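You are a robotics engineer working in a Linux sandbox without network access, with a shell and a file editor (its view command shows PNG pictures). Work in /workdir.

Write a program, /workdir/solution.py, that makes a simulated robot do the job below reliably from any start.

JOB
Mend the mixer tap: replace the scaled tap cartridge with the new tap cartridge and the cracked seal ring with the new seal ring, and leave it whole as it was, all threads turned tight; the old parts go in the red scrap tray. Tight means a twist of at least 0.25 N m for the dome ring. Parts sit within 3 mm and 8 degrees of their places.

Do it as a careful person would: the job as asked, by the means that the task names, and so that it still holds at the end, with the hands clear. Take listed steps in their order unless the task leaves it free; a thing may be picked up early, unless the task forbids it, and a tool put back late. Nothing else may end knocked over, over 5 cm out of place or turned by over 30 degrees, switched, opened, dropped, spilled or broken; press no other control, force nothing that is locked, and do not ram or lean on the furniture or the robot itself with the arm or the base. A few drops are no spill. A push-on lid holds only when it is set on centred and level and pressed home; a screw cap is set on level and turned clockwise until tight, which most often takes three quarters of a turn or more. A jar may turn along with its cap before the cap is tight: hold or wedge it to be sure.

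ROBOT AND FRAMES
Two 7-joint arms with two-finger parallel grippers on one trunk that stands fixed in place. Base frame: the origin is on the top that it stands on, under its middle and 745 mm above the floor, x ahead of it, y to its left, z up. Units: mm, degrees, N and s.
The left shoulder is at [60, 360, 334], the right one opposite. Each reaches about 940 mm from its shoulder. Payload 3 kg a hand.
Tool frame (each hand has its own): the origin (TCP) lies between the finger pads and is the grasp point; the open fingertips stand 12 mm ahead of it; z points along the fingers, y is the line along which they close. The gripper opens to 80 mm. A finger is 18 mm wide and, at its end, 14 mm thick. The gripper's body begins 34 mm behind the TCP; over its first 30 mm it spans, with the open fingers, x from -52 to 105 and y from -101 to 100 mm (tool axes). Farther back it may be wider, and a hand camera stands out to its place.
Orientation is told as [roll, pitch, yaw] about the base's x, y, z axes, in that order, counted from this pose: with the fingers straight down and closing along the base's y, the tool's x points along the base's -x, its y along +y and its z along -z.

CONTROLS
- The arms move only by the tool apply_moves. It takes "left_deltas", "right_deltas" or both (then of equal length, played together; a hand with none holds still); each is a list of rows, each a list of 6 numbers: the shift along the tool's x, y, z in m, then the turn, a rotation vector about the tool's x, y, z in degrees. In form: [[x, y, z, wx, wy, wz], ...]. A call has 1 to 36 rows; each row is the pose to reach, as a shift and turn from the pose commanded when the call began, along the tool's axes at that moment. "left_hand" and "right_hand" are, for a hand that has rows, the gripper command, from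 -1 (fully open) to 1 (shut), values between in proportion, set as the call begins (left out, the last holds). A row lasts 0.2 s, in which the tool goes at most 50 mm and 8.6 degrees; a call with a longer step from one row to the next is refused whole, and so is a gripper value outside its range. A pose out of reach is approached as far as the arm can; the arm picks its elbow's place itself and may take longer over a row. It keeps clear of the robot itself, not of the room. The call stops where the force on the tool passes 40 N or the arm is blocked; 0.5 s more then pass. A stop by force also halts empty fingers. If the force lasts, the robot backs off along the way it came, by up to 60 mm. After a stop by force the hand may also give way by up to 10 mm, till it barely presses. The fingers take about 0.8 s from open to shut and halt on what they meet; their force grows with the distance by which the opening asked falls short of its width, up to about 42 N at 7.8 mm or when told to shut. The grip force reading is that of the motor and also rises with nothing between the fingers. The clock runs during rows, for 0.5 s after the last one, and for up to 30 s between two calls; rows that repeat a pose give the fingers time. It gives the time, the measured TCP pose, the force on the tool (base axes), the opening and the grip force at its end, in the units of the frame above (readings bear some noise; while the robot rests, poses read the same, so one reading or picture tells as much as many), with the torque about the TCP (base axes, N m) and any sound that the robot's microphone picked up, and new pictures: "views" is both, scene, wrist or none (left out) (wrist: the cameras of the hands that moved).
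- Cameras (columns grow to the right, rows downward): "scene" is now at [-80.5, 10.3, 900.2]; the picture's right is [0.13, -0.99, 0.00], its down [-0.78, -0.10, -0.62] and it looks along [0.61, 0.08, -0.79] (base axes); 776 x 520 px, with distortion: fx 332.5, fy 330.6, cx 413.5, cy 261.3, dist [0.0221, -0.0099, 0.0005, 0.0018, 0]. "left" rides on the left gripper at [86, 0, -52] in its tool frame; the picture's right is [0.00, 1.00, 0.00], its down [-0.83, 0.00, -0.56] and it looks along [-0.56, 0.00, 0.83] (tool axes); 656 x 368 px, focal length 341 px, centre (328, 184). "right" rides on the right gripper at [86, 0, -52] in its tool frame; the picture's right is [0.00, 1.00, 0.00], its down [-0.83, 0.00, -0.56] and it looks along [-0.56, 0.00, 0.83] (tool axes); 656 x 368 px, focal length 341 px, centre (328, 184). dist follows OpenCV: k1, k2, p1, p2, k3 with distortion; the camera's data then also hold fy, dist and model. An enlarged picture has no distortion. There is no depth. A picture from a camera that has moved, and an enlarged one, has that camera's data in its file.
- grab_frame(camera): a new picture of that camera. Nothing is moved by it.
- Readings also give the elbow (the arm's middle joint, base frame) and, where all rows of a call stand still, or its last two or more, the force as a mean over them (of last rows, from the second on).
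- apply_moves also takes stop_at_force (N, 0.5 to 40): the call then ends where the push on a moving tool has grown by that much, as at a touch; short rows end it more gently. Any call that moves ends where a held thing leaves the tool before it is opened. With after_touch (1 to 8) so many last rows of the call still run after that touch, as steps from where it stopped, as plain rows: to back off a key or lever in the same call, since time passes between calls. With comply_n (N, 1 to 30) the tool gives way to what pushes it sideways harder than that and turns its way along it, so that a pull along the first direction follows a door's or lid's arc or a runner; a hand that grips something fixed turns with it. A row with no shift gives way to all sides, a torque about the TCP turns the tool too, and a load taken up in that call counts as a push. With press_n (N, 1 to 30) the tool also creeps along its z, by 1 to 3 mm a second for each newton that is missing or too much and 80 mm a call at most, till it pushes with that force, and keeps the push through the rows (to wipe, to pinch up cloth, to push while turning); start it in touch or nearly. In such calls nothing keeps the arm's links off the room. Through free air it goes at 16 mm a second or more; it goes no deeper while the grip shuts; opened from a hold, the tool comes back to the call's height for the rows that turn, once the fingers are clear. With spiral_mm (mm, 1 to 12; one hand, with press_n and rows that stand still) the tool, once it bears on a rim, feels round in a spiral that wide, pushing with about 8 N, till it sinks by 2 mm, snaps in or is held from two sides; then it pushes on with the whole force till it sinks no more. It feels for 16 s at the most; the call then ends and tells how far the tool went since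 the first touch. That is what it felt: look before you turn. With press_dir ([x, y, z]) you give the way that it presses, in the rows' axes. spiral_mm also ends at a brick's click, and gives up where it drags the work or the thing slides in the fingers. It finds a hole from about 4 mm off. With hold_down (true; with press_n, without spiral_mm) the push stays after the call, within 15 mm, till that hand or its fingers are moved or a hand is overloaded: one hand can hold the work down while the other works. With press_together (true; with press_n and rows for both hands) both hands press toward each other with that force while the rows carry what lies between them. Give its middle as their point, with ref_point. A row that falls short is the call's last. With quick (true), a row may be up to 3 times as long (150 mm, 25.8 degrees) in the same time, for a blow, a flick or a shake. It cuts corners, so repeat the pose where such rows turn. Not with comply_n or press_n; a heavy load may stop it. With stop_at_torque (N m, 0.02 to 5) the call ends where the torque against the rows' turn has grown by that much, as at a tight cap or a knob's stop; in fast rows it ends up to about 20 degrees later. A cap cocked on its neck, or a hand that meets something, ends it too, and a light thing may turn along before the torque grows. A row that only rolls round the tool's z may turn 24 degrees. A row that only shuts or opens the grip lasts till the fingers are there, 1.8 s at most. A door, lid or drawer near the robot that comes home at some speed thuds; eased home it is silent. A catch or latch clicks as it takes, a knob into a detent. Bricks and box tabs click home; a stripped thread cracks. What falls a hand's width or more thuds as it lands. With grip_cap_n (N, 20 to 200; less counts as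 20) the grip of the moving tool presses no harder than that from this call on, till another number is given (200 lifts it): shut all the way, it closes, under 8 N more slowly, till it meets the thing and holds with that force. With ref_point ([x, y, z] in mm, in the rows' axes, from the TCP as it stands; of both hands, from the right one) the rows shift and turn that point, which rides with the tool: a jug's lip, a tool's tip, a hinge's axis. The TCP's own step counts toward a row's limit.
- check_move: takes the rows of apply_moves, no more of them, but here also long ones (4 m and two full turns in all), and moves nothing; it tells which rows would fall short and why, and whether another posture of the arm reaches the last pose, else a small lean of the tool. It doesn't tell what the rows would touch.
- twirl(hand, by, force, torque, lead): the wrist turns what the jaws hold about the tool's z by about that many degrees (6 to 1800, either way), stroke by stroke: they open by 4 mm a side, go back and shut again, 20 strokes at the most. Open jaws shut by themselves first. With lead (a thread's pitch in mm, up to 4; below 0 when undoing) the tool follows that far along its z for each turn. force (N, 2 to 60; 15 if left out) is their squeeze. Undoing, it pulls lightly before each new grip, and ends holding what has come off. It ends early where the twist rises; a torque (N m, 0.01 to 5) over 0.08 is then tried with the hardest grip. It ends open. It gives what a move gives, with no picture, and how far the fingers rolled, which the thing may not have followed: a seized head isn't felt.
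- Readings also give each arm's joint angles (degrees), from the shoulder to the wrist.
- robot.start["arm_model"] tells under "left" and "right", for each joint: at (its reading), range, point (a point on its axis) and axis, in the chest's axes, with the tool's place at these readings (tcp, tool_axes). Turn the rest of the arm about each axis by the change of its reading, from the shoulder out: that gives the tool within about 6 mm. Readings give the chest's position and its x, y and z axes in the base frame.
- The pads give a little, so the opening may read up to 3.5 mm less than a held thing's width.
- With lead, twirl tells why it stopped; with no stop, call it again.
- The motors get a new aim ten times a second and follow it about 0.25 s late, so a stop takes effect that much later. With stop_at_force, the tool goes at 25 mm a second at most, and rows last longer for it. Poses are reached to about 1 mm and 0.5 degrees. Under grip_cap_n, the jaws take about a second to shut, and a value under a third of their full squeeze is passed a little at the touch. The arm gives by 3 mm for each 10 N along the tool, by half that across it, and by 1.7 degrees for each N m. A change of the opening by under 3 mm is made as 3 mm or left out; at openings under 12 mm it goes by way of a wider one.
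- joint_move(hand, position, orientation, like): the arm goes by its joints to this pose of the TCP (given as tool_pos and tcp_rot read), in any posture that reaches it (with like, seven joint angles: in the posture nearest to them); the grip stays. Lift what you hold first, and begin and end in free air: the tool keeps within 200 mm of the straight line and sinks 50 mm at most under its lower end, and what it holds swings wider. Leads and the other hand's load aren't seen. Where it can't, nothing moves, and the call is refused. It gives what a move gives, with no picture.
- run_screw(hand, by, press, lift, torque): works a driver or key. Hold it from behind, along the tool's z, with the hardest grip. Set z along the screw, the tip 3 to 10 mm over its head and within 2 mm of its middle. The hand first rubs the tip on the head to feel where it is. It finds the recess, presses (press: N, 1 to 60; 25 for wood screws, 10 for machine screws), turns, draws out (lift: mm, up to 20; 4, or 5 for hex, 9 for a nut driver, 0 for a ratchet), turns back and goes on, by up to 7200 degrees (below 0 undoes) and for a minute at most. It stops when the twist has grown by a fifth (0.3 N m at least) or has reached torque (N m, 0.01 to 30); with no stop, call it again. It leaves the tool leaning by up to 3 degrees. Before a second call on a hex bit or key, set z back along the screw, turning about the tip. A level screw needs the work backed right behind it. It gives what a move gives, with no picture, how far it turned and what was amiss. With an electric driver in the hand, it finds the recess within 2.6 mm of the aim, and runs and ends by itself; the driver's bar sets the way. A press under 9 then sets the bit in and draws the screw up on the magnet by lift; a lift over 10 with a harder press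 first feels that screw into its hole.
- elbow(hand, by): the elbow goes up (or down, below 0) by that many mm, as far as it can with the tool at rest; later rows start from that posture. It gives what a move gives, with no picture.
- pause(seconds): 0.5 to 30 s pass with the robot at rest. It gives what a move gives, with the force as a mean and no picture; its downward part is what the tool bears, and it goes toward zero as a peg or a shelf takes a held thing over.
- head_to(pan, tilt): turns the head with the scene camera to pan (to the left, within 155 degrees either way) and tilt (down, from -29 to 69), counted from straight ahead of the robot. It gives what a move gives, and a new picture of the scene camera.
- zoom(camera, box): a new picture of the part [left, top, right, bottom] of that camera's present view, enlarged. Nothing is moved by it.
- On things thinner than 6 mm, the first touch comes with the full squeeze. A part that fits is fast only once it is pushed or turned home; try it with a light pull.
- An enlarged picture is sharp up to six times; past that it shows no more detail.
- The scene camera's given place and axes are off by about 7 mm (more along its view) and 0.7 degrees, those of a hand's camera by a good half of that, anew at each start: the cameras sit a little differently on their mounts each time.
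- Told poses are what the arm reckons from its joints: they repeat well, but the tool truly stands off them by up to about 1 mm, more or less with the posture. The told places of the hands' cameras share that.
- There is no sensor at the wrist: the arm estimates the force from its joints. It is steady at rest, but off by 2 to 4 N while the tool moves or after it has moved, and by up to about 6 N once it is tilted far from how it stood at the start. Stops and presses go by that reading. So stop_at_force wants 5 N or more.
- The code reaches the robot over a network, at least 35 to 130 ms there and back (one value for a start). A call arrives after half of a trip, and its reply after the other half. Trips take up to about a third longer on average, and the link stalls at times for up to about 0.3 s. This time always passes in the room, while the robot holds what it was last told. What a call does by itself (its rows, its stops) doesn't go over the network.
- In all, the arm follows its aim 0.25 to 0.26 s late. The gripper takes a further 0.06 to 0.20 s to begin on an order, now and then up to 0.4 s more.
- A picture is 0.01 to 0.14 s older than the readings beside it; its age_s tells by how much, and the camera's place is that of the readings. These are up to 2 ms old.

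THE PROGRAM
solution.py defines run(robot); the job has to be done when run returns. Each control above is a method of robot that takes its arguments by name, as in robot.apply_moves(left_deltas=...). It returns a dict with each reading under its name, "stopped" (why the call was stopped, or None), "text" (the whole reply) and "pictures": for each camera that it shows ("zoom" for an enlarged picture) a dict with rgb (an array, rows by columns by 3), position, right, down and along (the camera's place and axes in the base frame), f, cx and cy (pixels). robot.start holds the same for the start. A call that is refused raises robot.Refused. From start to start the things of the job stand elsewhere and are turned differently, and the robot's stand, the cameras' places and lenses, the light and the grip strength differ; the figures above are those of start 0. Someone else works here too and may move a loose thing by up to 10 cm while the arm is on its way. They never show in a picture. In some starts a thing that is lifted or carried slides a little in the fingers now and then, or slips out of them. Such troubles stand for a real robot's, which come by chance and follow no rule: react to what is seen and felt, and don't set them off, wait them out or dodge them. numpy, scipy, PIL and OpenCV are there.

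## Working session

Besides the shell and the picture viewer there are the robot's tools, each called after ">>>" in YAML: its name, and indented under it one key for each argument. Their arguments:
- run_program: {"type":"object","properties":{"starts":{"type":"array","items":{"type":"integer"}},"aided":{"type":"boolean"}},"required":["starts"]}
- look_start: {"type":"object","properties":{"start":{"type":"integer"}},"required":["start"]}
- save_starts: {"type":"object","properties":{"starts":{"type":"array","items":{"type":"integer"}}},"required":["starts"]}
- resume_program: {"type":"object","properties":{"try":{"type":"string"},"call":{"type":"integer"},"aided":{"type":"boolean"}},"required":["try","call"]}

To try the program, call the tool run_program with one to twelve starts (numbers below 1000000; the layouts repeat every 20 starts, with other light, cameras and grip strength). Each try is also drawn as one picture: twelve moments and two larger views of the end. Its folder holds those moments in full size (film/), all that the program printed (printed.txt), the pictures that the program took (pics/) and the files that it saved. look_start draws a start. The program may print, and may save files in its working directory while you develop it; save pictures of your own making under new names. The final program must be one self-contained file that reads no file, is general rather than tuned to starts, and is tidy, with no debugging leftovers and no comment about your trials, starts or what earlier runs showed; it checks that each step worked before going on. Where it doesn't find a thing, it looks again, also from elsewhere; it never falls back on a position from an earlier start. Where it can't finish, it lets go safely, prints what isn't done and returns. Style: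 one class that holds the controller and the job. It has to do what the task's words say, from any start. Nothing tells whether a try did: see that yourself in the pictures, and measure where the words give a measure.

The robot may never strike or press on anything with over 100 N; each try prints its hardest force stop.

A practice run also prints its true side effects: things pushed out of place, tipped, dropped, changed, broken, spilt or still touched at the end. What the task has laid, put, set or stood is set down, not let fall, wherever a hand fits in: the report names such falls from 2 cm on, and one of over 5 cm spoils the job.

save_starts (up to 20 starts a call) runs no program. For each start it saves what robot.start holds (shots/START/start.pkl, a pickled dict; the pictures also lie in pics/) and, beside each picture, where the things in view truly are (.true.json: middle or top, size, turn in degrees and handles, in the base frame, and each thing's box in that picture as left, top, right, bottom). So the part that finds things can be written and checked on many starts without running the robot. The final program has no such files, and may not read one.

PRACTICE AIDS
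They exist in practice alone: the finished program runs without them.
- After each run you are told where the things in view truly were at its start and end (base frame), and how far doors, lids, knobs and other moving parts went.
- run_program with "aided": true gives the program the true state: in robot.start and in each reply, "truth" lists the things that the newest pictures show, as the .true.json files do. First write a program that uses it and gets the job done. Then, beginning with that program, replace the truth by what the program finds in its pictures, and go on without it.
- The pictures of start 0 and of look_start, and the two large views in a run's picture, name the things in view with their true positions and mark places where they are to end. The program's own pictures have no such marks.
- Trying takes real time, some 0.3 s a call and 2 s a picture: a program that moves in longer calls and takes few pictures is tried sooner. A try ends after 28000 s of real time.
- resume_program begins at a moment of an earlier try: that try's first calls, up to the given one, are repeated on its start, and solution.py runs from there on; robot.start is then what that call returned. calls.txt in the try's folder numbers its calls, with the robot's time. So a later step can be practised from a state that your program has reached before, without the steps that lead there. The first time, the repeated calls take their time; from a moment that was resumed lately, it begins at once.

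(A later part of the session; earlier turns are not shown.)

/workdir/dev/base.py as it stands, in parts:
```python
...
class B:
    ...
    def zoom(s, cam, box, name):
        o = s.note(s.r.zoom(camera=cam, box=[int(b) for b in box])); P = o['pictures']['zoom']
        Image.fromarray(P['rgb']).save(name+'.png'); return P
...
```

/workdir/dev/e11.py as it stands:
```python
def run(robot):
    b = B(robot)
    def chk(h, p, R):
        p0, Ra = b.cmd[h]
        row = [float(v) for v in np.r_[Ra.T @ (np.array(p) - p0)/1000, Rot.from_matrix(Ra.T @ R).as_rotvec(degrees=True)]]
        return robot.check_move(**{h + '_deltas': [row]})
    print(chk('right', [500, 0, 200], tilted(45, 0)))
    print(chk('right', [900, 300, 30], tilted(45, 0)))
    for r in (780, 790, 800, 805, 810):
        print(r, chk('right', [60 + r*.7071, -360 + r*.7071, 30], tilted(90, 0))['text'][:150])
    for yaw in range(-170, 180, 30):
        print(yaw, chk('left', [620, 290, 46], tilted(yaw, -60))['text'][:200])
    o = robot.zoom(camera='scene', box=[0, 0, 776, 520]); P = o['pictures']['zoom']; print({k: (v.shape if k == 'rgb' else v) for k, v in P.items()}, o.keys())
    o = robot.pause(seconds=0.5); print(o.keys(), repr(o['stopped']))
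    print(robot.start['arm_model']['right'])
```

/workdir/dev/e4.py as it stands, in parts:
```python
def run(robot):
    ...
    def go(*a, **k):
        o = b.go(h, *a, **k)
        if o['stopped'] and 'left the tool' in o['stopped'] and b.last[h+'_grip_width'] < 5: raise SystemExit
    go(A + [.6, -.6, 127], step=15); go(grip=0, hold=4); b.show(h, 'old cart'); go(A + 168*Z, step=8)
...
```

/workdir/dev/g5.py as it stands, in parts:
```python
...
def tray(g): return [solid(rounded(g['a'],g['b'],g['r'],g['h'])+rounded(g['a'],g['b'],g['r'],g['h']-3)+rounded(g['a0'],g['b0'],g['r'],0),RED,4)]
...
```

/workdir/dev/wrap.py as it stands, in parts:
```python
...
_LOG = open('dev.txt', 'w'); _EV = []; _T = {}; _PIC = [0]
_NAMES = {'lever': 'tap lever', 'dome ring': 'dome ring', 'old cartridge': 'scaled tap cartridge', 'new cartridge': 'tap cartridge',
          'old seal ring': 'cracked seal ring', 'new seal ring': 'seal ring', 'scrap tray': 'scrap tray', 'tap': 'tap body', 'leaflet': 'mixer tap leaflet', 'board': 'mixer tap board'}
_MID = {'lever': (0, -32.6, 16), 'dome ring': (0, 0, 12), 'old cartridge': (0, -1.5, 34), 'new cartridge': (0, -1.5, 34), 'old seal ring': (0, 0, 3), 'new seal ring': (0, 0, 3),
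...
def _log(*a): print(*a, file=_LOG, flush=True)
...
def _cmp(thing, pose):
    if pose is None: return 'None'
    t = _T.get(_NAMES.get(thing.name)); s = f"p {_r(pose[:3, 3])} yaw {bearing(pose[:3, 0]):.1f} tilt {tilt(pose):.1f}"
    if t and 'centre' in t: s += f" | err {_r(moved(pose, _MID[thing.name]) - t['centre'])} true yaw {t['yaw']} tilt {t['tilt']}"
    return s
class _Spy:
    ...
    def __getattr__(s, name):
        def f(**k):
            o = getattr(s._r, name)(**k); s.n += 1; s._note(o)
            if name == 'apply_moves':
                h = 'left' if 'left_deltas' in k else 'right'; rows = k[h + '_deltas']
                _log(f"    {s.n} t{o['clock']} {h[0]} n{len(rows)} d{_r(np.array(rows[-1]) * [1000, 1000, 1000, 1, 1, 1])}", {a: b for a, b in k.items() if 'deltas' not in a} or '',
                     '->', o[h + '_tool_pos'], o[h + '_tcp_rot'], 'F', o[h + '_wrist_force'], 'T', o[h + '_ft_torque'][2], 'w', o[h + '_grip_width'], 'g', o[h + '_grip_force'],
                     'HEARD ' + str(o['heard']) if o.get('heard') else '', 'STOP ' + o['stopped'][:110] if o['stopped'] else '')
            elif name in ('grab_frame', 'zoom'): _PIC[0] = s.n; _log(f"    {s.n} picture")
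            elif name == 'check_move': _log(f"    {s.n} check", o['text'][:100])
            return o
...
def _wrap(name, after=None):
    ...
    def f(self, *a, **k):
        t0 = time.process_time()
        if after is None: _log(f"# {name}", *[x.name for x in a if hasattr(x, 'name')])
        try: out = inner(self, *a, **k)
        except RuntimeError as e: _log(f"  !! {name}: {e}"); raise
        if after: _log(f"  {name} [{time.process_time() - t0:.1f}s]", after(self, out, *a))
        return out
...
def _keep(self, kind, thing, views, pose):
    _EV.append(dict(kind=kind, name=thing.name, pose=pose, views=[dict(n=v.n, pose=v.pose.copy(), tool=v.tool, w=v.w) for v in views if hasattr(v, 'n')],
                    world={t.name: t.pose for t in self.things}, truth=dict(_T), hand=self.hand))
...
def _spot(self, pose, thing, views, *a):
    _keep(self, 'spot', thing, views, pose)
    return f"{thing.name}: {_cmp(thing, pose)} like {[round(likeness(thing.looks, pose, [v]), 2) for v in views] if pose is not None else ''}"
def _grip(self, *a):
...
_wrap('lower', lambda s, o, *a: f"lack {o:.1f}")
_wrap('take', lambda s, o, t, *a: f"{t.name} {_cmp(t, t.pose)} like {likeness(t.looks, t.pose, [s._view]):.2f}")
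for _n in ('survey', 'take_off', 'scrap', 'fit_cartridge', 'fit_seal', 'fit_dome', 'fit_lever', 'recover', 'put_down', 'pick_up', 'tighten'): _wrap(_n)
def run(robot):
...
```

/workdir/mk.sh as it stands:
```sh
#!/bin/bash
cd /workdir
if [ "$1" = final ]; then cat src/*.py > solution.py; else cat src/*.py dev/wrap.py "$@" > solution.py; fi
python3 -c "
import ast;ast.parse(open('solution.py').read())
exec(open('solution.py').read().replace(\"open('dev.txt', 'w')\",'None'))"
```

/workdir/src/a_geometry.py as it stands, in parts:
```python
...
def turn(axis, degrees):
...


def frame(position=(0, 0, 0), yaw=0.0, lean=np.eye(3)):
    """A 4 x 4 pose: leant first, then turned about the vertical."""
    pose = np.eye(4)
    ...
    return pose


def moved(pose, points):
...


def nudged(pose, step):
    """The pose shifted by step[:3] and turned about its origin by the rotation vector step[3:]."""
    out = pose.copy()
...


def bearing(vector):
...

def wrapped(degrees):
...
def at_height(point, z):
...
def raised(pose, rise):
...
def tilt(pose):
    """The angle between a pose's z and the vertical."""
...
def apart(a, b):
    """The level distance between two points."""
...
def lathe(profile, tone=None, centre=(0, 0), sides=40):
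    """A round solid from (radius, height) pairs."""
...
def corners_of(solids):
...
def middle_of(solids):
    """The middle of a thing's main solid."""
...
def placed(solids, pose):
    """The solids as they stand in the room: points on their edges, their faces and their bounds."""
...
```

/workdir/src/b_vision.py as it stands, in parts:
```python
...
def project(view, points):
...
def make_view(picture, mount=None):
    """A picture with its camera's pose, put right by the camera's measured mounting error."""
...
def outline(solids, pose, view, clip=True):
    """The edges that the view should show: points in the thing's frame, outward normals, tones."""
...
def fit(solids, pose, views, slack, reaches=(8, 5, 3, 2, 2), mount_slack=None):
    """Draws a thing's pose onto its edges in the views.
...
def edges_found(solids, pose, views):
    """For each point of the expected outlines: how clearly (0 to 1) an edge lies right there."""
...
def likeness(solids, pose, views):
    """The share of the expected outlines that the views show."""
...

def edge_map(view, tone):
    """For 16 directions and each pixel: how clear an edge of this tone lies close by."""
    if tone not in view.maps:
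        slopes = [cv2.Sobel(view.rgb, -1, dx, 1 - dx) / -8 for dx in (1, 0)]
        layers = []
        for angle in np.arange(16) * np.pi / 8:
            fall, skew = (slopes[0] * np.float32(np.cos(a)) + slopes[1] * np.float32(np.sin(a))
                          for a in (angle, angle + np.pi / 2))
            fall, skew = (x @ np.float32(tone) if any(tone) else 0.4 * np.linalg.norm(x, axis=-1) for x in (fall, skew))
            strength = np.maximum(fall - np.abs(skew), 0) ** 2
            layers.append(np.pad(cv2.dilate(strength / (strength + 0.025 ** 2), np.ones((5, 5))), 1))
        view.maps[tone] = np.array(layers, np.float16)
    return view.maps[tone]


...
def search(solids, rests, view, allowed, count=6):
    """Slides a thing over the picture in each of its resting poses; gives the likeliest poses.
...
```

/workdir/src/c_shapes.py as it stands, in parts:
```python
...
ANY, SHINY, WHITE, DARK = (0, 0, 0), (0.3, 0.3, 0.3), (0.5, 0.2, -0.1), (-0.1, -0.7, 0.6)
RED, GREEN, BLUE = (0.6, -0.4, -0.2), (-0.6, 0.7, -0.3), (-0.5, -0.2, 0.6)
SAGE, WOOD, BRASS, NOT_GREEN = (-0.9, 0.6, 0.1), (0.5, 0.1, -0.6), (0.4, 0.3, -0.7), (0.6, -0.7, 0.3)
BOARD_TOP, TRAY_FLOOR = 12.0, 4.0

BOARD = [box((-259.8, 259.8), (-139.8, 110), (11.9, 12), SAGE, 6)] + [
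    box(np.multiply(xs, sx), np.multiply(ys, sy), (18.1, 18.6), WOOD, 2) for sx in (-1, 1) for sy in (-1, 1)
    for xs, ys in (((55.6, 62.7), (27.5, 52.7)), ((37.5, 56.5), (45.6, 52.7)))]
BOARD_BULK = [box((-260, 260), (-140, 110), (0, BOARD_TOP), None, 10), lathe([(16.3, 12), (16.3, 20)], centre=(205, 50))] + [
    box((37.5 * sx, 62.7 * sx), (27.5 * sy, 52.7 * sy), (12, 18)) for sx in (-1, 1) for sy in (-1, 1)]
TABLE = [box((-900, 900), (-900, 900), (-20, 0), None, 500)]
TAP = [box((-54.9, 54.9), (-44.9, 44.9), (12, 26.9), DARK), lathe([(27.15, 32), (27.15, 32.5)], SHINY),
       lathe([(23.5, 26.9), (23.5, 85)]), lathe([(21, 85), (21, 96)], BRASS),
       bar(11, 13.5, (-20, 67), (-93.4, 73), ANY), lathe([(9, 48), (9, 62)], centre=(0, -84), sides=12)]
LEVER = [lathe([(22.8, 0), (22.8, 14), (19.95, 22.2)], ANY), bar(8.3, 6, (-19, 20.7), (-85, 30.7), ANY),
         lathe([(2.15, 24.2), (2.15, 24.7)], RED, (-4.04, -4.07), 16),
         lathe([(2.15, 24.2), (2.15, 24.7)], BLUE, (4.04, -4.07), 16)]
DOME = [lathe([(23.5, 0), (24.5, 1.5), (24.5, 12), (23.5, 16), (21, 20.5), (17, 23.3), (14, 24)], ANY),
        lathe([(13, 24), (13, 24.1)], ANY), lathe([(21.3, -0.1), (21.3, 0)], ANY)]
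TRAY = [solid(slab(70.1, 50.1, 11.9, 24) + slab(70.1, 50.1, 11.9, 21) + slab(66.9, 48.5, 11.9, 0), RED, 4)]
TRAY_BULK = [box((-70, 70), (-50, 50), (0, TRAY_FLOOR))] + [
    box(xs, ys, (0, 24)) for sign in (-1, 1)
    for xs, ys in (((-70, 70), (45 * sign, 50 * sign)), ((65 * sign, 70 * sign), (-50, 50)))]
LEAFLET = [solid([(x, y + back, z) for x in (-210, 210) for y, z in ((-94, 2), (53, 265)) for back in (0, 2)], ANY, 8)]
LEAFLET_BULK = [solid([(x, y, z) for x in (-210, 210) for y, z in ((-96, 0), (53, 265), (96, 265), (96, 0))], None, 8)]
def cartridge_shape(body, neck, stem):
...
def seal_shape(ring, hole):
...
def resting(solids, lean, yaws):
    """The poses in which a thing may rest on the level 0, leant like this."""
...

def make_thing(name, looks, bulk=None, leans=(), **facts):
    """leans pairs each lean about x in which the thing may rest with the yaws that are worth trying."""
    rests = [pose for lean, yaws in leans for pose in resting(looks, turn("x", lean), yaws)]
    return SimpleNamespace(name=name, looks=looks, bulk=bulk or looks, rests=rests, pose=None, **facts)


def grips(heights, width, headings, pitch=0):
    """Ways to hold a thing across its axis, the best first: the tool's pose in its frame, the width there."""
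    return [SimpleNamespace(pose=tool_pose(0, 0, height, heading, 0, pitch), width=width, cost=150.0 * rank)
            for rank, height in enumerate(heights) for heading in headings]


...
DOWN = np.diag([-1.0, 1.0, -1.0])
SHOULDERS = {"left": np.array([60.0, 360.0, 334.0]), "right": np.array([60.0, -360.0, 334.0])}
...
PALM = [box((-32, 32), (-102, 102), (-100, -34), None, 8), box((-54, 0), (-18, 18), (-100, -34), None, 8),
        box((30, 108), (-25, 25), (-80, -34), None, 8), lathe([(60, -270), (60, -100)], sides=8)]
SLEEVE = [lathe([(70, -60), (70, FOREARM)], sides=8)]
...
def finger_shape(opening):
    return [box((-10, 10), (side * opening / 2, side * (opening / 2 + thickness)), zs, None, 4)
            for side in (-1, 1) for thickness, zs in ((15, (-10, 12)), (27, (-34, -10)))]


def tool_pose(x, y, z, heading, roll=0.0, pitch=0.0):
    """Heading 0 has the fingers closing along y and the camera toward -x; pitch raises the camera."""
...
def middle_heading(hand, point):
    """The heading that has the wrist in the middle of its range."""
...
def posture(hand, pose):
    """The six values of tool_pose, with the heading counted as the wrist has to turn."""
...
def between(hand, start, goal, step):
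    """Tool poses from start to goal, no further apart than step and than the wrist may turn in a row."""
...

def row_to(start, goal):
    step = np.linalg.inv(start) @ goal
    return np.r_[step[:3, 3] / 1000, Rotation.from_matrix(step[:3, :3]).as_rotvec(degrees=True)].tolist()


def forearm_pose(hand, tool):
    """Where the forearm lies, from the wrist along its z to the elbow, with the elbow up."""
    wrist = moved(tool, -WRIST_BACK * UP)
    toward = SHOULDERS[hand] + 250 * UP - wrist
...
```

View /workdir/v.png

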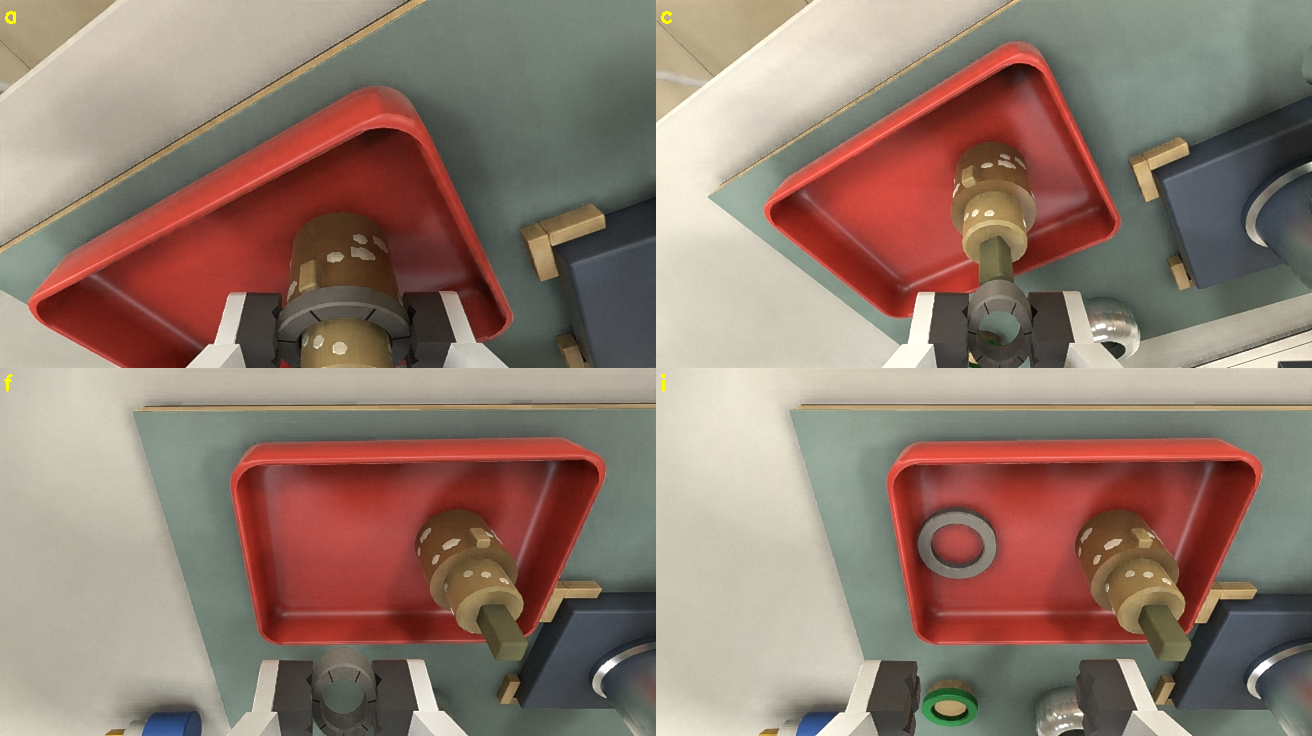

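```bash
cd /workdir; cp -r src dev/src_v1; python3 - <<'EOF'
import re
p='src/b_vision.py'; s=open(p).read()
s=s.replace('''def edge_map(view, tone):''','''def tint(solids, pose, views, tone):
    """How much the colour just inside the outline of a thing's main solid leans toward a tone."""
    colours = []
    for view in views:
        points, normals, _ = outline(solids[:1], pose, view)
        columns, rows = (project(view, moved(pose, points)) - 1.5 * normals).round().astype(int).T
        colours += list(view.rgb[rows, columns] + 0.01)
    return np.median(np.dot(colours, tone) / np.sum(colours, axis=1)) if colours else 0.0


def edge_map(view, tone):''')
open(p,'w').write(s)
p='src/c_shapes.py'; s=open(p).read()
s=s.replace('''def make_thing(name, looks, bulk=None, leans=(), **facts):
    """leans pairs each lean about x in which the thing may rest with the yaws that are worth trying."""
    rests = [pose for lean, yaws in leans for pose in resting(looks, turn("x", lean), yaws)]
    return SimpleNamespace(name=name, looks=looks, bulk=bulk or looks, rests=rests, pose=None, **facts)
''','''def make_thing(name, looks, bulk=None, leans=(), hue=(ANY, -1, 1), **facts):
    """leans pairs each lean about x in which the thing may rest with the yaws that are worth trying.

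    hue is a tone with the least and the most tint of it that the thing shows.
    """
    rests = [pose for lean, yaws in leans for pose in resting(looks, turn("x", lean), yaws)]
    return SimpleNamespace(name=name, looks=looks, bulk=bulk or looks, rests=rests, hue=hue, pose=None, **facts)
''')
s=s.replace("((15, (-10, 12)), (27, (-34, -10)))","((15, (-10, 10)), (27, (-34, -10)))")
s=s.replace('''def row_to(start, goal):
    step = np.linalg.inv(start) @ goal
    return np.r_[step[:3, 3] / 1000, Rotation.from_matrix(step[:3, :3]).as_rotvec(degrees=True)].tolist()
''','''def row_to(start, goal):
    step = np.linalg.inv(start) @ goal
    return np.r_[step[:3, 3] / 1000, Rotation.from_matrix(step[:3, :3]).as_rotvec(degrees=True)].tolist()


def after_row(start, row, share=1.0):
    return start @ nudged(np.eye(4), share * np.multiply(row, [1000, 1000, 1000, 1, 1, 1]))
''')
s=s.replace("BOARD_TOP, TRAY_FLOOR = 12.0, 4.0","BOARD_TOP, TRAY_FLOOR, CARTRIDGE_SHOULDER = 12.0, 4.0, 32.2")
open(p,'w').write(s)
EOF
cat > src/d_job.py <<'EOF'


# ---------------------------------------------------------------- the job

class TapMender:
    """Drives the arms and does the job. The right hand works; the left fetches what is out of its reach."""

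    def __init__(self, robot):
        self.robot, self.reading, self.mounts = robot, dict(robot.start), {}
        self.hand, self.aim = "left", None
        self.held, self.in_hand, self.held_width = None, None, 0.0
        all_round, square = range(0, 360, 15), (90, 0, 180, 270)
        cartridge_leans = [(0, (0, 30, 60)), (-90, all_round)]
        self.table = make_thing("table", TABLE)
        self.table.pose = np.eye(4)
        self.board = make_thing("board", BOARD + TAP, BOARD_BULK, [(0, range(0, 360, 4))])
        self.tap = make_thing("tap", TAP)
        self.tray = make_thing("scrap tray", TRAY, TRAY_BULK, [(0, range(0, 180, 8))])
        self.leaflet = make_thing("leaflet", LEAFLET, LEAFLET_BULK, [(0, range(0, 360, 4))])
        self.lever = make_thing(
            "lever", LEVER, LEVER[:2], [(0, range(0, 360, 10))],
            seat=115.0, grips=grips([14.5], 44.6, (90, 270, 60, 120, 240, 300)), side_grips=[])
        self.dome = make_thing(
            "dome ring", DOME, DOME[:1], [(0, [0]), (180, [0])],
            seat=86.0, grips=grips([14.5], 49.0, all_round), side_grips=[(12, 49.0, 68)])
        self.old_cartridge = make_thing(
            "old cartridge", cartridge_shape(ANY, ANY, ANY), None, cartridge_leans, (BLUE, -1, 0.06),
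            seat=64.0, grips=grips([63.5], 8.0, square), side_grips=[(16, 34.4, 90)])
        self.cartridge = make_thing(
            "new cartridge", cartridge_shape(BLUE, WHITE, BRASS), None, cartridge_leans, (BLUE, -1, 1),
            seat=64.0, grips=grips([63.5], 8.0, square), side_grips=[(46, 24.1, 70), (16, 34.4, 90)])
        self.old_seal = make_thing(
            "old seal ring", seal_shape(ANY, ANY), None, [(0, [0])], (GREEN, -1, 0.05),
            seat=96.2, grips=grips([8, 10.5, 13.5], 37.0, all_round), side_grips=[(3, 37.0, 90)])
        self.seal = make_thing(
            "new seal ring", seal_shape(GREEN, NOT_GREEN), None, [(0, [0])], (GREEN, 0.05, 1),
            seat=96.2, grips=grips([10.5, 13.5], 37.0, all_round), side_grips=[(3, 37.0, 68)])
        self.parts = [self.lever, self.dome, self.old_cartridge, self.cartridge, self.old_seal, self.seal]
        self.things = [self.table, self.board, self.tap, self.tray, self.leaflet] + self.parts

    # ------------------------------------------------------------ driving the hand in use

    @staticmethod
    def require(condition, trouble):
        if not condition:
            raise RuntimeError(trouble)

    def read(self, name):
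        return np.array(self.reading[f"{self.hand}_{name}"], float)

    def tool(self):
        attitude = Rotation.from_euler("xyz", self.read("tcp_rot"), degrees=True).as_matrix()
        return frame(self.read("tool_pos"), 0, attitude @ DOWN)

    def heading(self):
        return posture(self.hand, self.aim)[3]

    def pressing(self):
        return np.linalg.norm(self.read("wrist_force")) > 5.5

    def play(self, rows, **options):
        """Plays rows and keeps track of the commanded pose and the load; tells whether the call was stopped."""
        self.reading = {**self.reading, "heard": None,
                        **self.robot.apply_moves(**{f"{self.hand}_deltas": rows}, **options)}
        stopped, thing = self.reading["stopped"] or "", self.held
        aim = after_row(self.aim, rows[-1])
        self.aim = after_row(aim, row_to(aim, self.tool()), 1.0 if stopped else 0.0 if self.pressing() else 0.35)
        if thing:
            thing.pose = self.tool() @ self.in_hand
            if self.read("grip_width") < 4 or (thing is self.seal and "left the tool" in stopped):
                self.held = None
                raise RuntimeError(f"the {thing.name} slipped out of the fingers")
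        return bool(stopped)

    def move(self, goals, step=40.0, **options):
        """Leads the tool through these poses, dwelling at the corners; tells whether it was stopped on the way."""
        path = [pose for here, there in zip([self.aim] + goals, goals)
                for pose in between(self.hand, here, there, step) + [there]][:-1]
        while path:
            rows = [row_to(self.aim, pose) for pose in path[:36]]
            count = next((k for k, row in enumerate(rows) if np.linalg.norm(row[3:]) > 165), len(rows))
            if self.play(rows[:count], **options):
                return True
            path = path[count:]
        return False

    def feel(self, goal, step=5.0, force=12):
        """Goes toward a pose until the tool meets something; gives the height by which it stays above it."""
        self.move([goal], step, stop_at_force=force)
        return self.tool()[2, 3] - goal[2, 3]

    def roll(self, degrees, rise=0.0, step=20.0, **options):
        """Turns the upright tool anticlockwise about its axis; tells whether it was stopped."""
        shares = np.linspace(0, 1, int(np.ceil(abs(degrees) / step)) + 1)[1:]
        return self.play([[0, 0, -rise * share / 1000, 0, 0, -degrees * share] for share in shares], **options)

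    def set_opening(self, opening):
        self.play([[0.0] * 6], **{f"{self.hand}_hand": float(np.clip(1 - opening / 40, -1, 1))})

    def relax(self):
        """Gives way until the tool no longer presses on anything."""
        for _ in range(3):
            if self.pressing():
                self.move([frame(self.read("wrist_force") / [7, 7, 3.3]) @ self.aim], 3)

    def let_go(self):
        self.relax()
        self.held = None
        self.set_opening(max(self.read("grip_width"), self.held_width + 12))

    # ------------------------------------------------------------ keeping clear

    def obstacles(self, without=None):
        return [shape for thing in self.things if thing.pose is not None and thing is not without
                for shape in placed(thing.bulk, thing.pose)]

    def arm_parts(self, tool, opening):
        return [*placed(finger_shape(round(opening)) + PALM, tool), *placed(SLEEVE, forearm_pose(self.hand, tool))]

    def load_parts(self, tool):
        return list(placed(self.held.bulk, tool @ self.in_hand)) if self.held else []

    def is_clear(self, tools, obstacles, opening):
        return all(gap(part, shape) > 12 for tool in tools
                   for part in self.arm_parts(tool, opening) + self.load_parts(tool) for shape in obstacles)

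    def travel(self, goal):
        """Goes up, across and down to a pose, no higher than it takes to pass everything."""
        obstacles, opening = self.obstacles(self.held), float(self.read("grip_width"))
        for height in range(100, 420, 10):
            over = [raised(pose, max(0, height - pose[2, 3])) for pose in (self.aim, goal)]
            if self.is_clear(over + between(self.hand, *over, 15), obstacles, opening):
                corners = [pose for pose, last in zip(over + [goal], [self.aim] + over) if not np.allclose(pose, last)]
                self.require(not self.move(corners, 25 if self.held else 40), "the arm was stopped on its way")
                self.require(np.linalg.norm(self.tool()[:3, 3] - goal[:3, 3]) < 8, "the arm fell short")
                return
        raise RuntimeError("there is no clear way for the hand")

    def in_range(self, tool):
        values = posture(self.hand, tool)
        return (abs(values[3] - middle_heading(self.hand, values[:3])) < 150
                and 340 < apart(values, SHOULDERS[self.hand]) < 802)

    def reaches(self, goal):
        rows = [row_to(self.aim, pose) for pose in between(self.hand, self.aim, goal, 100)[::-3][::-1]]
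        return "fall short" not in self.robot.check_move(**{f"{self.hand}_deltas": rows})["text"]

    def choose(self, options, thing, level, room):
        """The best of (cost, tool pose, opening, tag) options at which the hand and its load fit in.

        What rises above the level and is nearer than room adds to the cost.
        """
        obstacles, best, least = self.obstacles(thing), None, np.inf
        standing = np.array([shape.high[2] > level + 2 for shape in obstacles])
        for cost, tool, opening, tag in sorted(options, key=lambda option: option[0]):
            if cost >= least or not self.in_range(tool):
                continue
            for rise in (0, 25, 60):
                arm, load = self.arm_parts(raised(tool, rise), opening), self.load_parts(raised(tool, rise))
                gaps = np.array([min(gap(part, shape) for part in (arm + load if high else arm))
                                 for shape, high in zip(obstacles, standing)])
                cost += np.sum(np.maximum(room - gaps[standing], 0) ** 2) if gaps.min() > 1 else np.inf
                if cost >= least:
                    break
            if cost < least and (tilt(tool) > 165 or self.reaches(tool)):
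                best, least = (tool, tag), cost
        self.require(best, f"there is no room for the hand at the {thing.name}")
        return best

    def park(self):
        self.travel(tool_pose(560, 520 * np.sign(SHOULDERS[self.hand][1]), 400, 0))

    def use(self, hand):
        """Hands the work to this arm, with the other one out of the way."""
        if hand != self.hand:
            self.park()
            self.hand = hand
            self.aim = self.tool()

    # ------------------------------------------------------------ looking

    def look(self):
        view = make_view(self.robot.grab_frame(camera=self.hand)["pictures"][self.hand], self.mounts.get(self.hand))
        view.fingers = [(finger_shape(round(float(self.read("grip_width")))), self.tool())]
        return view

    def look_round(self, point, headings):
        """Views from over a point, or as much higher as it takes, at headings from the wrist's middle."""
        views, obstacles = [], self.obstacles()
        headings = middle_heading(self.hand, point) + np.array(headings)
        for heading in headings[::1 if self.heading() < headings.mean() else -1]:
            goal = tool_pose(*point, heading)
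            while not self.is_clear([goal], obstacles, 80):
                goal = raised(goal, 10)
            self.travel(goal)
            if self.read("grip_width") < 75:
                self.set_opening(80)
            views.append(self.look())
        return views

    def screen(self, views, thing):
        """Tells the views what may hide the thing."""
        others = [other for other in self.things[2:] if other is not thing and other.pose is not None]
        for view in views:
            view.screens = view.fingers + [(other.bulk, other.pose) for other in others]

    def ground(self, point):
        """The height of the flat top on which something would come to lie at this point."""
        tops = [shape for thing in (self.board, self.tap, self.tray) if thing.pose is not None
                for shape in placed(thing.bulk[:2 if thing is self.board else 1], thing.pose)]
        return max((top.high[2] for top in tops if (top.planes @ np.r_[point[:2], top.high[2] - 1.5, 1]).max() < 0),
                   default=0.0)

    def seeds(self, thing, view, centre, radius):
        """Poses in which the view may show the thing, each slid along its ray onto the ground there."""
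        def allowed(places):
            return np.linalg.norm(places[..., :2] - centre[:2], axis=-1) < radius

        for pose in search(thing.looks, [raised(rest, BOARD_TOP) for rest in thing.rests], view, allowed):
            middle = moved(pose, middle_of(thing.looks))
            ray = middle - view.pose[:3, 3]
            yield frame(ray / ray[2] * (self.ground(middle) - BOARD_TOP)) @ pose

    def perches(self, thing):
        """Poses in which a part may sit on the tap or, for the old seal ring, on the old cartridge."""
        if not hasattr(thing, "seat"):
            return []
        base = self.seat(thing)
        if thing is self.old_seal and self.old_cartridge.pose is not None:
            base = self.old_cartridge.pose @ frame(CARTRIDGE_SHOULDER * UP)
        askew = [frame(12 * UP, yaw, turn("x", 25)) for yaw in range(0, 360, 60) if thing in self.parts[4:]]
        return [base @ place for place in [frame(rise * UP) for rise in (0, 5, 10, 16, 24, 32)] + askew]

    def plausible(self, thing, pose, views):
        """Tells whether a pose has the thing's colour and isn't the place of another part."""
        tone, least, most = thing.hue
        middle = moved(pose, middle_of(thing.looks))
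        taken = any(np.linalg.norm(moved(other.pose, middle_of(other.looks)) - middle) < 10 and not self.on_tap(other)
                    for other in self.parts if other is not thing and other.pose is not None)
        return not taken and least < tint(thing.looks, pose, views, tone) < most

    def spot(self, thing, views, centre, radius):
        """The pose of a thing in these views, or None where they don't show it."""
        def best(poses, slack, reaches, so_far=(0.0, None)):
            fits = [fit(thing.looks, pose, views, slack, reaches) for pose in poses]
            scored = [(likeness(thing.looks, pose, views), pose) for pose in fits if self.plausible(thing, pose, views)]
            return max([so_far] + scored, key=lambda pair: pair[0])

        self.screen(views, thing)
        score, pose = best([] if thing.pose is None else [thing.pose], [3, 3, 3, 2, 2, 4], (8, 5, 3, 2, 2))
        for view in [None] + views:
            if score < 0.52:
                seeds = self.seeds(thing, view, centre, radius) if view else self.perches(thing)
                score, pose = best(seeds, [5, 5, 4, 4, 4, 8], (12, 8, 5, 3, 2, 2), (score, pose))
        if pose is not None and thing is self.cartridge:
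            turns = [fit(thing.looks, pose @ frame(yaw=yaw), views, [1, 1, 1, 1, 1, 8], (6, 3, 2))
                     for yaw in range(0, 360, 15)]
            pose = max(turns, key=lambda turned: np.sum(edges_found(thing.looks, turned, views) - 0.4))
        if pose is not None and tilt(pose) < 5:
            score, pose = best([frame(pose[:3, 3], bearing(pose[:3, 0]))], [2, 2, 2, 0, 0, 3], (4, 3, 2, 2))
        return pose if score > 0.35 else None

    def refit_tap(self, views):
        self.screen(views, self.tap)
        pose = fit(TAP, self.tap.pose, views, [2, 2, 0, 0, 0, 1], (6, 4, 3, 2, 2))
        if likeness(TAP, pose, views) < 0.35:
            self.mounts.pop(self.hand)
            raise RuntimeError("the tap is not where it was")
        self.tap.pose = pose

    def inspect(self, thing):
        """Looks at a thing from close by and from several sides; tells whether it is there."""
        for _ in range(3):
            middle = moved(thing.pose, middle_of(thing.looks))
            at_tap = apart(middle, self.tap.pose[:3, 3]) < 30
            self.use("right" if apart(middle, SHOULDERS["right"]) < 798 else "left")
            if self.hand not in self.mounts:
                self.calibrate()
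            height = max(100, moved(thing.pose, corners_of(thing.looks))[:, 2].max() + 55, 170 * (thing is self.tray))
            headings = (-100, 0, 100) if thing is self.cartridge and not at_tap else (-30, 60)
            views = self.look_round(at_height(self.tap.pose[:3, 3] if at_tap else middle, height), headings)
            if at_tap:
                self.refit_tap(views)
            if thing is self.tap:
                return True
            thing.pose = self.spot(thing, views, middle, 160)
            if thing.pose is None:
                return False
            if np.linalg.norm(moved(thing.pose, middle_of(thing.looks)) - middle) < 25:
                return True
        return False

    def locate(self, thing):
        """Finds a thing, from higher up and from elsewhere if it isn't where it was."""
        for along in (0, 140, -120, None):
            if thing.pose is not None and self.inspect(thing):
                return
            self.require(along is not None, f"the {thing.name} is not to be seen")
            self.use("right")
            lookout = moved(self.tap.pose, (along, 0, 300))
            thing.pose = self.spot(thing, self.look_round(lookout, (-135, -45, 45, 135)), lookout, 450)

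    def confirm(self, thing):
        """Takes a last look, from where the hand is, that a thing hasn't been moved."""
        view = self.look()
        self.screen([view], thing)
        pose = fit(thing.looks, thing.pose, [view], [0.5, 0.5, 0, 0, 0, 0.5], (4, 3, 2))
        self.require(likeness(thing.looks, pose, [view]) > 0.3, f"the {thing.name} has moved")
        thing.pose = pose

    def find_board(self):
        """Finds the board roughly with the head's camera; gives the view that showed it."""
        height, width = self.robot.start["pictures"]["scene"]["rgb"].shape[:2]
        solids = [BOARD[0], TAP[0]]
        for pan in (None, 0, 35, -35):
            if pan is not None:
                self.robot.head_to(pan=pan, tilt=52)
            view = make_view(self.robot.zoom(camera="scene", box=[0, 0, width, height])["pictures"]["zoom"])
            seeds = search(solids, self.board.rests, view, lambda p: (np.abs(p[..., :2] - [500, 0]) < 400).all(-1))
            fits = [fit(solids, raised(pose, -pose[2, 3]), [view], [10, 10, 0, 0, 0, 4], (5, 3, 2)) for pose in seeds]
            scores = [likeness(solids, pose, [view]) for pose in fits]
            if max(scores, default=0) > 0.22:
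                self.board.pose = self.tap.pose = fits[int(np.argmax(scores))]
                return view
        raise RuntimeError("the tap's board is not to be seen")

    def calibrate(self):
        """Measures the tap's place together with the mounting error of the hand's camera; gives the views."""
        views, pose = [], self.board.pose
        self.mounts.pop(self.hand, None)
        for height, reaches in ((300, (32, 24, 16, 10, 6, 4, 3)), (200, (12, 8, 5, 3, 2, 2))):
            views += self.look_round(moved(pose, height * UP), (-135, -45, 45, 135))
            self.screen(views, self.tap)
            for view in views:
                view.pose = view.told @ np.linalg.inv(views[0].told) @ views[0].pose
                view.screens.append(([lathe([(25, 60), (25, 140)], sides=12)], pose))
            pose = fit(self.board.looks, pose, views, [10, 10, 0, 0, 0, 3], reaches, [4, 4, 5, 0.5, 0.5, 0.5])
            self.require(likeness(self.board.looks, pose, views) > 0.3, "the hand's camera doesn't show the tap")
        if self.hand == "right":
            self.board.pose = self.tap.pose = pose
        self.mounts[self.hand] = np.linalg.inv(views[0].told) @ views[0].pose
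        return views

    # ------------------------------------------------------------ handling the parts

    def seat(self, thing, rise=0.0):
        return self.tap.pose @ frame((thing.seat + rise) * UP)

    def is_keyed(self, thing):
        return thing is self.lever or thing is self.cartridge

    def on_tap(self, thing):
        return apart(thing.pose[:3, 3], self.tap.pose[:3, 3]) < 20 and thing.pose[2, 3] > 55

    def is_seated(self, thing, rise=1.5):
        off = np.linalg.inv(self.seat(thing)) @ thing.pose
        askew = self.is_keyed(thing) and abs(bearing(off[:3, 0])) > 6
        return np.hypot(*off[:2, 3]) < 2.2 and -2 < off[2, 3] < rise and tilt(off) < 5 and not askew

    def in_tray(self, thing):
        x, y, z = moved(np.linalg.inv(self.tray.pose) @ thing.pose, middle_of(thing.looks))
        return abs(x) < 58 and abs(y) < 38 and z < 30

    def grip_options(self, thing):
        ways = thing.grips
        if tilt(thing.pose) > 45:
            above = bearing(thing.pose[2, :2])
            ways = [SimpleNamespace(pose=tool_pose(0, 0, height, above, 0, pitch) @ frame(yaw=flip), width=width,
                                    cost=2000.0 * rank)
                    for rank, (height, width, pitch) in enumerate(thing.side_grips) for flip in (0, 180)[:pitch // 45]]
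        for way in ways:
            tool = thing.pose @ way.pose
            cost = way.cost + abs(posture(self.hand, tool)[3] - middle_heading(self.hand, tool[:3, 3]) - 45) / 10
            if self.is_keyed(thing) and tilt(thing.pose) <= 45:
                at_seat = self.seat(thing) @ way.pose
                cost += 50 * (1 + way.pose[1, 0]) + 5000 * (self.hand == "right" and not self.in_range(at_seat))
            yield cost, tool, way.width + 14, way

    def grip(self, thing, width):
        """Shuts the fingers on a thing and checks that they hold it. The new seal ring has to stay round."""
        self.held_width = width
        self.set_opening(35.4 if thing is self.seal else 0)
        least = 10 if thing is self.old_seal else width - 3.5
        self.require(least < self.read("grip_width") < width + 3, f"the fingers missed the {thing.name}")

    def take(self, thing, heading=None):
        """Brings the fingers round a thing that was just seen and shuts them."""
        corners = moved(thing.pose, corners_of(thing.looks))
        options = list(self.grip_options(thing))
        if heading is not None:
            options = [(abs(posture(self.hand, option[1])[3] - heading), *option[1:]) for option in options]
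        tool, way = self.choose(options, thing, corners[:, 2].min(), 15)
        self.travel(raised(tool, corners[:, 2].max() + 30 - tool[2, 3]))
        self.set_opening(way.width + 14)
        self.confirm(thing)
        tool = thing.pose @ way.pose
        self.require(self.feel(tool) < 3, f"the fingers met something at the {thing.name}")
        self.relax()
        self.grip(thing, way.width)
        self.in_hand = np.linalg.inv(way.pose)
        self.in_hand[[0, 2], 3] = moved(np.linalg.inv(self.tool()), thing.pose[:3, 3])[[0, 2]]

    def pick_up(self, thing):
        if thing is self.dome and self.on_tap(thing) and thing.pose[2, 3] < self.seat(thing)[2, 3] + 6:
            self.unscrew()
        else:
            self.take(thing)
        start = self.aim
        stuck = self.move([raised(start, 14)], 2) or self.tool()[2, 3] < start[2, 3] + 10
        self.require(not stuck and self.read("wrist_force")[2] > -8, f"the {thing.name} doesn't come off")
        self.held = thing
        self.move([raised(start, 46 if thing is self.old_seal else 16)], 2)

    def check_grip(self):
        """Looks how the held thing sits in the fingers."""
        thing, view, back = self.held, self.look(), np.linalg.inv(self.tool())
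        view.pose, view.screens = back @ view.pose, [(view.fingers[0][0], np.eye(4))]
        pose = fit(thing.looks, self.in_hand, [view], [2, 0.2, 2, 0.5, 3, 1], (12, 8, 5, 3, 2, 2))
        self.grip_seen = pose, likeness(thing.looks, pose, [view])

    def put_down(self, places, room, headings, into=None):
        """Sets the held thing down at the best of these (cost, point) places, upright if the grip allows."""
        thing = self.held
        lean = posture(self.hand, np.linalg.inv(self.in_hand))[4:]
        steep = np.linalg.norm(lean)
        lean *= 0 if steep > 80 else 1 - 12 / steep if steep > 45 else 1
        options = []
        for heading in headings:
            tool = tool_pose(0, 0, 0, heading, *lean)
            lowest = min(moved(tool @ self.in_hand, thing.looks[0].corners)[:, 2].min(), -13.5)
            foot = at_height(moved(tool @ self.in_hand, middle_of(thing.looks)), lowest)
            for cost, point in places:
                wanted = bearing(point - SHOULDERS[self.hand]) if 45 < steep <= 80 else self.heading()
                options.append((cost + abs(wrapped(heading - wanted)) / 5, frame(point - foot) @ tool,
                                self.held_width + 12, None))
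        tool, _ = self.choose(options, thing, max(point[2] for _, point in places), room)
        self.travel(raised(tool, 40 if into else 25))
        if into:
            self.confirm(into)
        lack = self.feel(raised(tool, 4)) + 4
        self.require(lack < 15, f"the {thing.name} met something on its way down")
        if not self.reading["stopped"]:
            self.feel(raised(tool, -1), 1, 8)
        self.let_go()
        if tilt(thing.pose) <= 45:
            thing.pose = frame(at_height(thing.pose[:3, 3], self.ground(thing.pose[:3, 3])), bearing(thing.pose[:3, 0]))

    def put_aside(self):
        """Sets the held thing down on a free part of the board, in the right arm's reach."""
        points = moved(self.board.pose, [(x, y, BOARD_TOP) for x in range(-210, 211, 30) for y in range(-100, 81, 30)])
        standing = [shape for shape in self.obstacles(self.held) if shape.high[2] > BOARD_TOP + 2]
        free = np.min([np.linalg.norm(points[:, None, :2] - shape.points[::3, :2], axis=2).min(1)
                       for shape in standing], axis=0)
        places = [(apart(point, self.held.pose[:3, 3]) + 3 * max(0, 90 - room), point)
                  for point, room in zip(points, free) if room > 40 and 370 < apart(point, SHOULDERS["right"]) < 760]
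        self.put_down(places, 25, range(0, 360, 15))

    def fetch(self, thing):
        """Ends with the right hand holding the thing from its top."""
        for _ in range(4):
            self.locate(thing)
            self.pick_up(thing)
            if self.hand == "right" and self.in_hand[2, 2] < -0.9:
                return
            self.put_aside()
        raise RuntimeError(f"the {thing.name} won't stand upright")

    def lower(self, seat, entry, end=-2.0):
        """Leads the held part down to its seat, which it may first meet entry above it; gives what it lacks."""
        self.travel(raised(seat @ np.linalg.inv(self.in_hand), entry + 12))
        self.check_grip()
        return self.feel(raised(seat @ np.linalg.inv(self.in_hand), end), 2.5) + end

    def facing(self, point, heading):
        """The upright pose at a point that a held round part has when the tool is at this heading."""
        return frame(point, heading - posture(self.hand, np.linalg.inv(self.in_hand))[3])

    def regrip(self, heading):
        """Takes the dome ring anew, at the same height and this heading."""
        height = self.tool()[2, 3]
        self.let_go()
        self.roll(heading - self.heading())
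        self.move([tool_pose(*self.tap.pose[:2, 3], height, heading)], 5)
        self.grip(self.dome, 49.0)

    def unscrew(self):
        """Turns the dome ring until a light pull finds it free, and ends holding it."""
        first = middle_heading(self.hand, self.tap.pose[:3, 3]) - 120
        self.take(self.dome, first)
        for _ in range(10):
            self.require(not self.roll(240, 1.0), "the dome ring doesn't turn")
            aim, height = self.aim, self.tool()[2, 3]
            self.move([raised(aim, 4)], 1.5)
            if self.tool()[2, 3] > height + 2.5 and self.read("wrist_force")[2] > -5:
                return
            self.move([aim], 2)
            self.regrip(first)
        raise RuntimeError("the dome ring doesn't come off its thread")

    def tighten(self):
        """Turns the dome ring down until it bears a twist well above what counts as tight."""
        first = middle_heading(self.hand, self.tap.pose[:3, 3]) + 120
        self.take(self.dome, first)
        for _ in range(14):
            slack = self.read("ft_torque")[2]
            if self.roll(-240, -1.2, 15, stop_at_torque=0.55) or self.read("ft_torque")[2] - slack > 0.35:
                twists = []
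                for _ in range(3):
                    self.roll(-3, step=1)
                    twists.append(self.read("ft_torque")[2])
                if min(max(twists), max(twists) - slack) > 0.45:
                    self.roll(1)
                    self.let_go()
                    return
            self.regrip(first)
        raise RuntimeError("the dome ring doesn't get tight")

    # ------------------------------------------------------------ the steps

    def survey(self):
        self.aim = self.tool()
        self.use("right")
        scene = self.find_board()
        views = self.calibrate()
        for part in (self.lever, self.dome, self.old_cartridge, self.old_seal):
            part.pose = self.seat(part)
        scene.fingers = []
        fit(self.board.looks, self.board.pose, [scene], np.zeros(6), (10, 6, 4, 3, 2), [4, 4, 6, 0.5, 0.5, 0.5])
        for thing in (self.leaflet, self.tray, self.cartridge, self.seal):
            thing.pose = self.spot(thing, [scene] + views[:4], self.tap.pose[:3, 3], 450)
        for thing in (self.tray, self.cartridge, self.seal):
            if thing.pose is None:
                self.locate(thing)

    def take_off(self, thing):
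        """Takes the lever or the dome ring off the tap and sets it aside."""
        self.locate(thing)
        if self.on_tap(thing):
            self.pick_up(thing)
            self.put_aside()
            self.locate(thing)
        self.require(not self.on_tap(thing), f"the {thing.name} is still on the tap")

    def scrap(self, thing):
        """Puts an old part in the tray. The old seal ring comes out of the tap on the old cartridge's neck."""
        self.locate(self.tray)
        self.locate(thing)
        if not self.in_tray(thing):
            self.pick_up(thing)
            if thing is self.old_cartridge:
                self.old_seal.pose = None
            ends = [(0.0, moved(self.tray.pose, (x, 0, TRAY_FLOOR))) for x in (-33, 33, -26, 26)]
            self.put_down(ends, 15, bearing(self.tray.pose[:3, 0]) + np.arange(0, 360, 15), self.tray)
            if thing is self.old_cartridge:
                self.old_seal.pose = thing.pose @ frame(CARTRIDGE_SHOULDER * UP)
            self.locate(thing)
        self.require(self.in_tray(thing), f"the {thing.name} isn't in the tray")

    def fit_cartridge(self):
        thing = self.cartridge
        self.locate(self.tap)
        self.fetch(thing)
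        self.require(self.lower(self.seat(thing), 32) < 2, "the new cartridge doesn't go in")
        self.let_go()
        self.locate(thing)
        self.require(self.is_seated(thing), "the new cartridge isn't seated")

    def fit_seal(self):
        """Slips the ring over the cartridge's neck and presses it level with the fingertips."""
        thing, heading = self.seal, bearing(self.tap.pose[:3, 0]) + 90
        neck = moved(self.cartridge.pose, CARTRIDGE_SHOULDER * UP)
        if thing.pose is None or not self.on_tap(thing):
            self.fetch(thing)
            self.require(self.lower(self.facing(neck, heading), 36, 3.5) < 16, "the new seal ring doesn't go on")
            self.let_go()
            self.move([tool_pose(*neck[:2], neck[2] + 42, heading)], 10)
        else:
            self.travel(tool_pose(*neck[:2], neck[2] + 60, heading))
        self.set_opening(28)
        self.feel(tool_pose(*neck[:2], neck[2] + 16, heading), 2.5, 15)
        thing.pose = frame(neck)
        self.locate(thing)
        self.require(self.is_seated(thing), "the new seal ring isn't seated")

    def fit_dome(self):
        thing = self.dome
        self.fetch(thing)
        heading = middle_heading(self.hand, self.tap.pose[:3, 3]) + 120
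        lack = self.lower(self.facing(self.seat(thing)[:3, 3], heading), 46, 0)
        self.require(lack < 6.5, "the dome ring doesn't go on")
        self.let_go()
        self.tighten()
        thing.pose = self.seat(thing)
        self.locate(thing)
        self.require(self.is_seated(thing), "the dome ring isn't seated")

    def fit_lever(self):
        thing = self.lever
        self.locate(self.cartridge)
        self.fetch(thing)
        seat = frame(at_height(moved(self.cartridge.pose, 60 * UP), thing.seat), bearing(self.cartridge.pose[:3, 0]))
        lack = self.lower(seat, 17)
        if lack > 4:
            lack = self.feel(raised(seat @ np.linalg.inv(self.in_hand), -6), 1, 25) - 6
        self.require(lack < 4, "the lever doesn't go on its stem")
        self.feel(raised(self.aim, -15), 0.7, 34)
        self.let_go()
        self.locate(thing)
        self.require(self.is_seated(thing, 1.0), "the lever isn't home")

    def free_hand(self):
        """Sets down what the hand holds, if need be right where it is, and rises clear."""
        def set_aside():
            if self.held:
                self.move([raised(self.aim, 20)], 2)
                self.put_aside()

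        def set_down():
            if self.held:
                self.feel(raised(self.aim, 13 - self.aim[2, 3]))

        def rise():
            self.let_go()
            self.move([raised(self.aim, max(0, 170 - self.aim[2, 3]))], 10)

        for action in (set_aside, set_down, rise):
            self.attempt("freeing the hand", action)

    def attempt(self, words, action):
        try:
            action()
            return True
        except (RuntimeError, self.robot.Refused) as trouble:
            print(f"Trouble in {words}: {trouble}")
            return False

    def run(self):
        steps = [("finding the tap and the parts", self.survey),
                 ("taking the lever off", lambda: self.take_off(self.lever)),
                 ("unscrewing the dome ring", lambda: self.take_off(self.dome)),
                 ("putting the old cartridge in the tray", lambda: self.scrap(self.old_cartridge)),
                 ("putting the old seal ring in the tray", lambda: self.scrap(self.old_seal)),
                 ("fitting the new cartridge", self.fit_cartridge),
                 ("fitting the new seal ring", self.fit_seal),
                 ("screwing the dome ring tight", self.fit_dome),
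                 ("pressing the lever home", self.fit_lever)]
        tries = 0
        while steps and tries < 4:
            if self.attempt(*steps[0]):
                steps, tries = steps[1:], 0
            else:
                tries += 1
                self.free_hand()
        self.attempt("taking the hand clear", self.park)
        print("Not done: " + "; ".join(words for words, _ in steps) if steps else "The tap is mended.")


def run(robot):
    TapMender(robot).run()
EOF
python3 - <<'EOF'
p='/workdir/dev/wrap.py'; s=open(p).read()
s=s.replace("like {[round(likeness(thing.looks, pose, [v]), 2) for v in views] if pose is not None else ''}\"",
 "like {[round(float(likeness(thing.looks, pose, [v])), 2) for v in views] if pose is not None else ''}\" + (f' tint {tint(thing.looks, pose, views, thing.hue[0]):.2f}' if pose is not None and any(thing.hue[0]) else '')")
s=s.replace("_wrap('take', lambda s, o, t, *a: f\"{t.name} {_cmp(t, t.pose)} like {likeness(t.looks, t.pose, [s._view]):.2f}\")",
 "_wrap('confirm', lambda s, o, t: (_keep(s, 'confirm', t, [s._view], t.pose), f\"{t.name} {_cmp(t, t.pose)} like {likeness(t.looks, t.pose, [s._view]):.2f}\")[1])")
s=s.replace("'recover', 'put_down'","'free_hand', 'put_down'")
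s=s.replace("""if after is None: _log(f"# {name}", *[x.name for x in a if hasattr(x, 'name')])""","""if after is None: _log(f"# {name}", *[x.name for x in a if hasattr(x, 'name')], f"(call {self.robot.n} t{self.reading['clock']})")""")
open(p,'w').write(s)
EOF
./mk.sh; grep -n "thing in self.parts" src/d_job.py
```

```text
231:        askew = [frame(12 * UP, yaw, turn("x", 25)) for yaw in range(0, 360, 60) if thing in self.parts[4:]]
```

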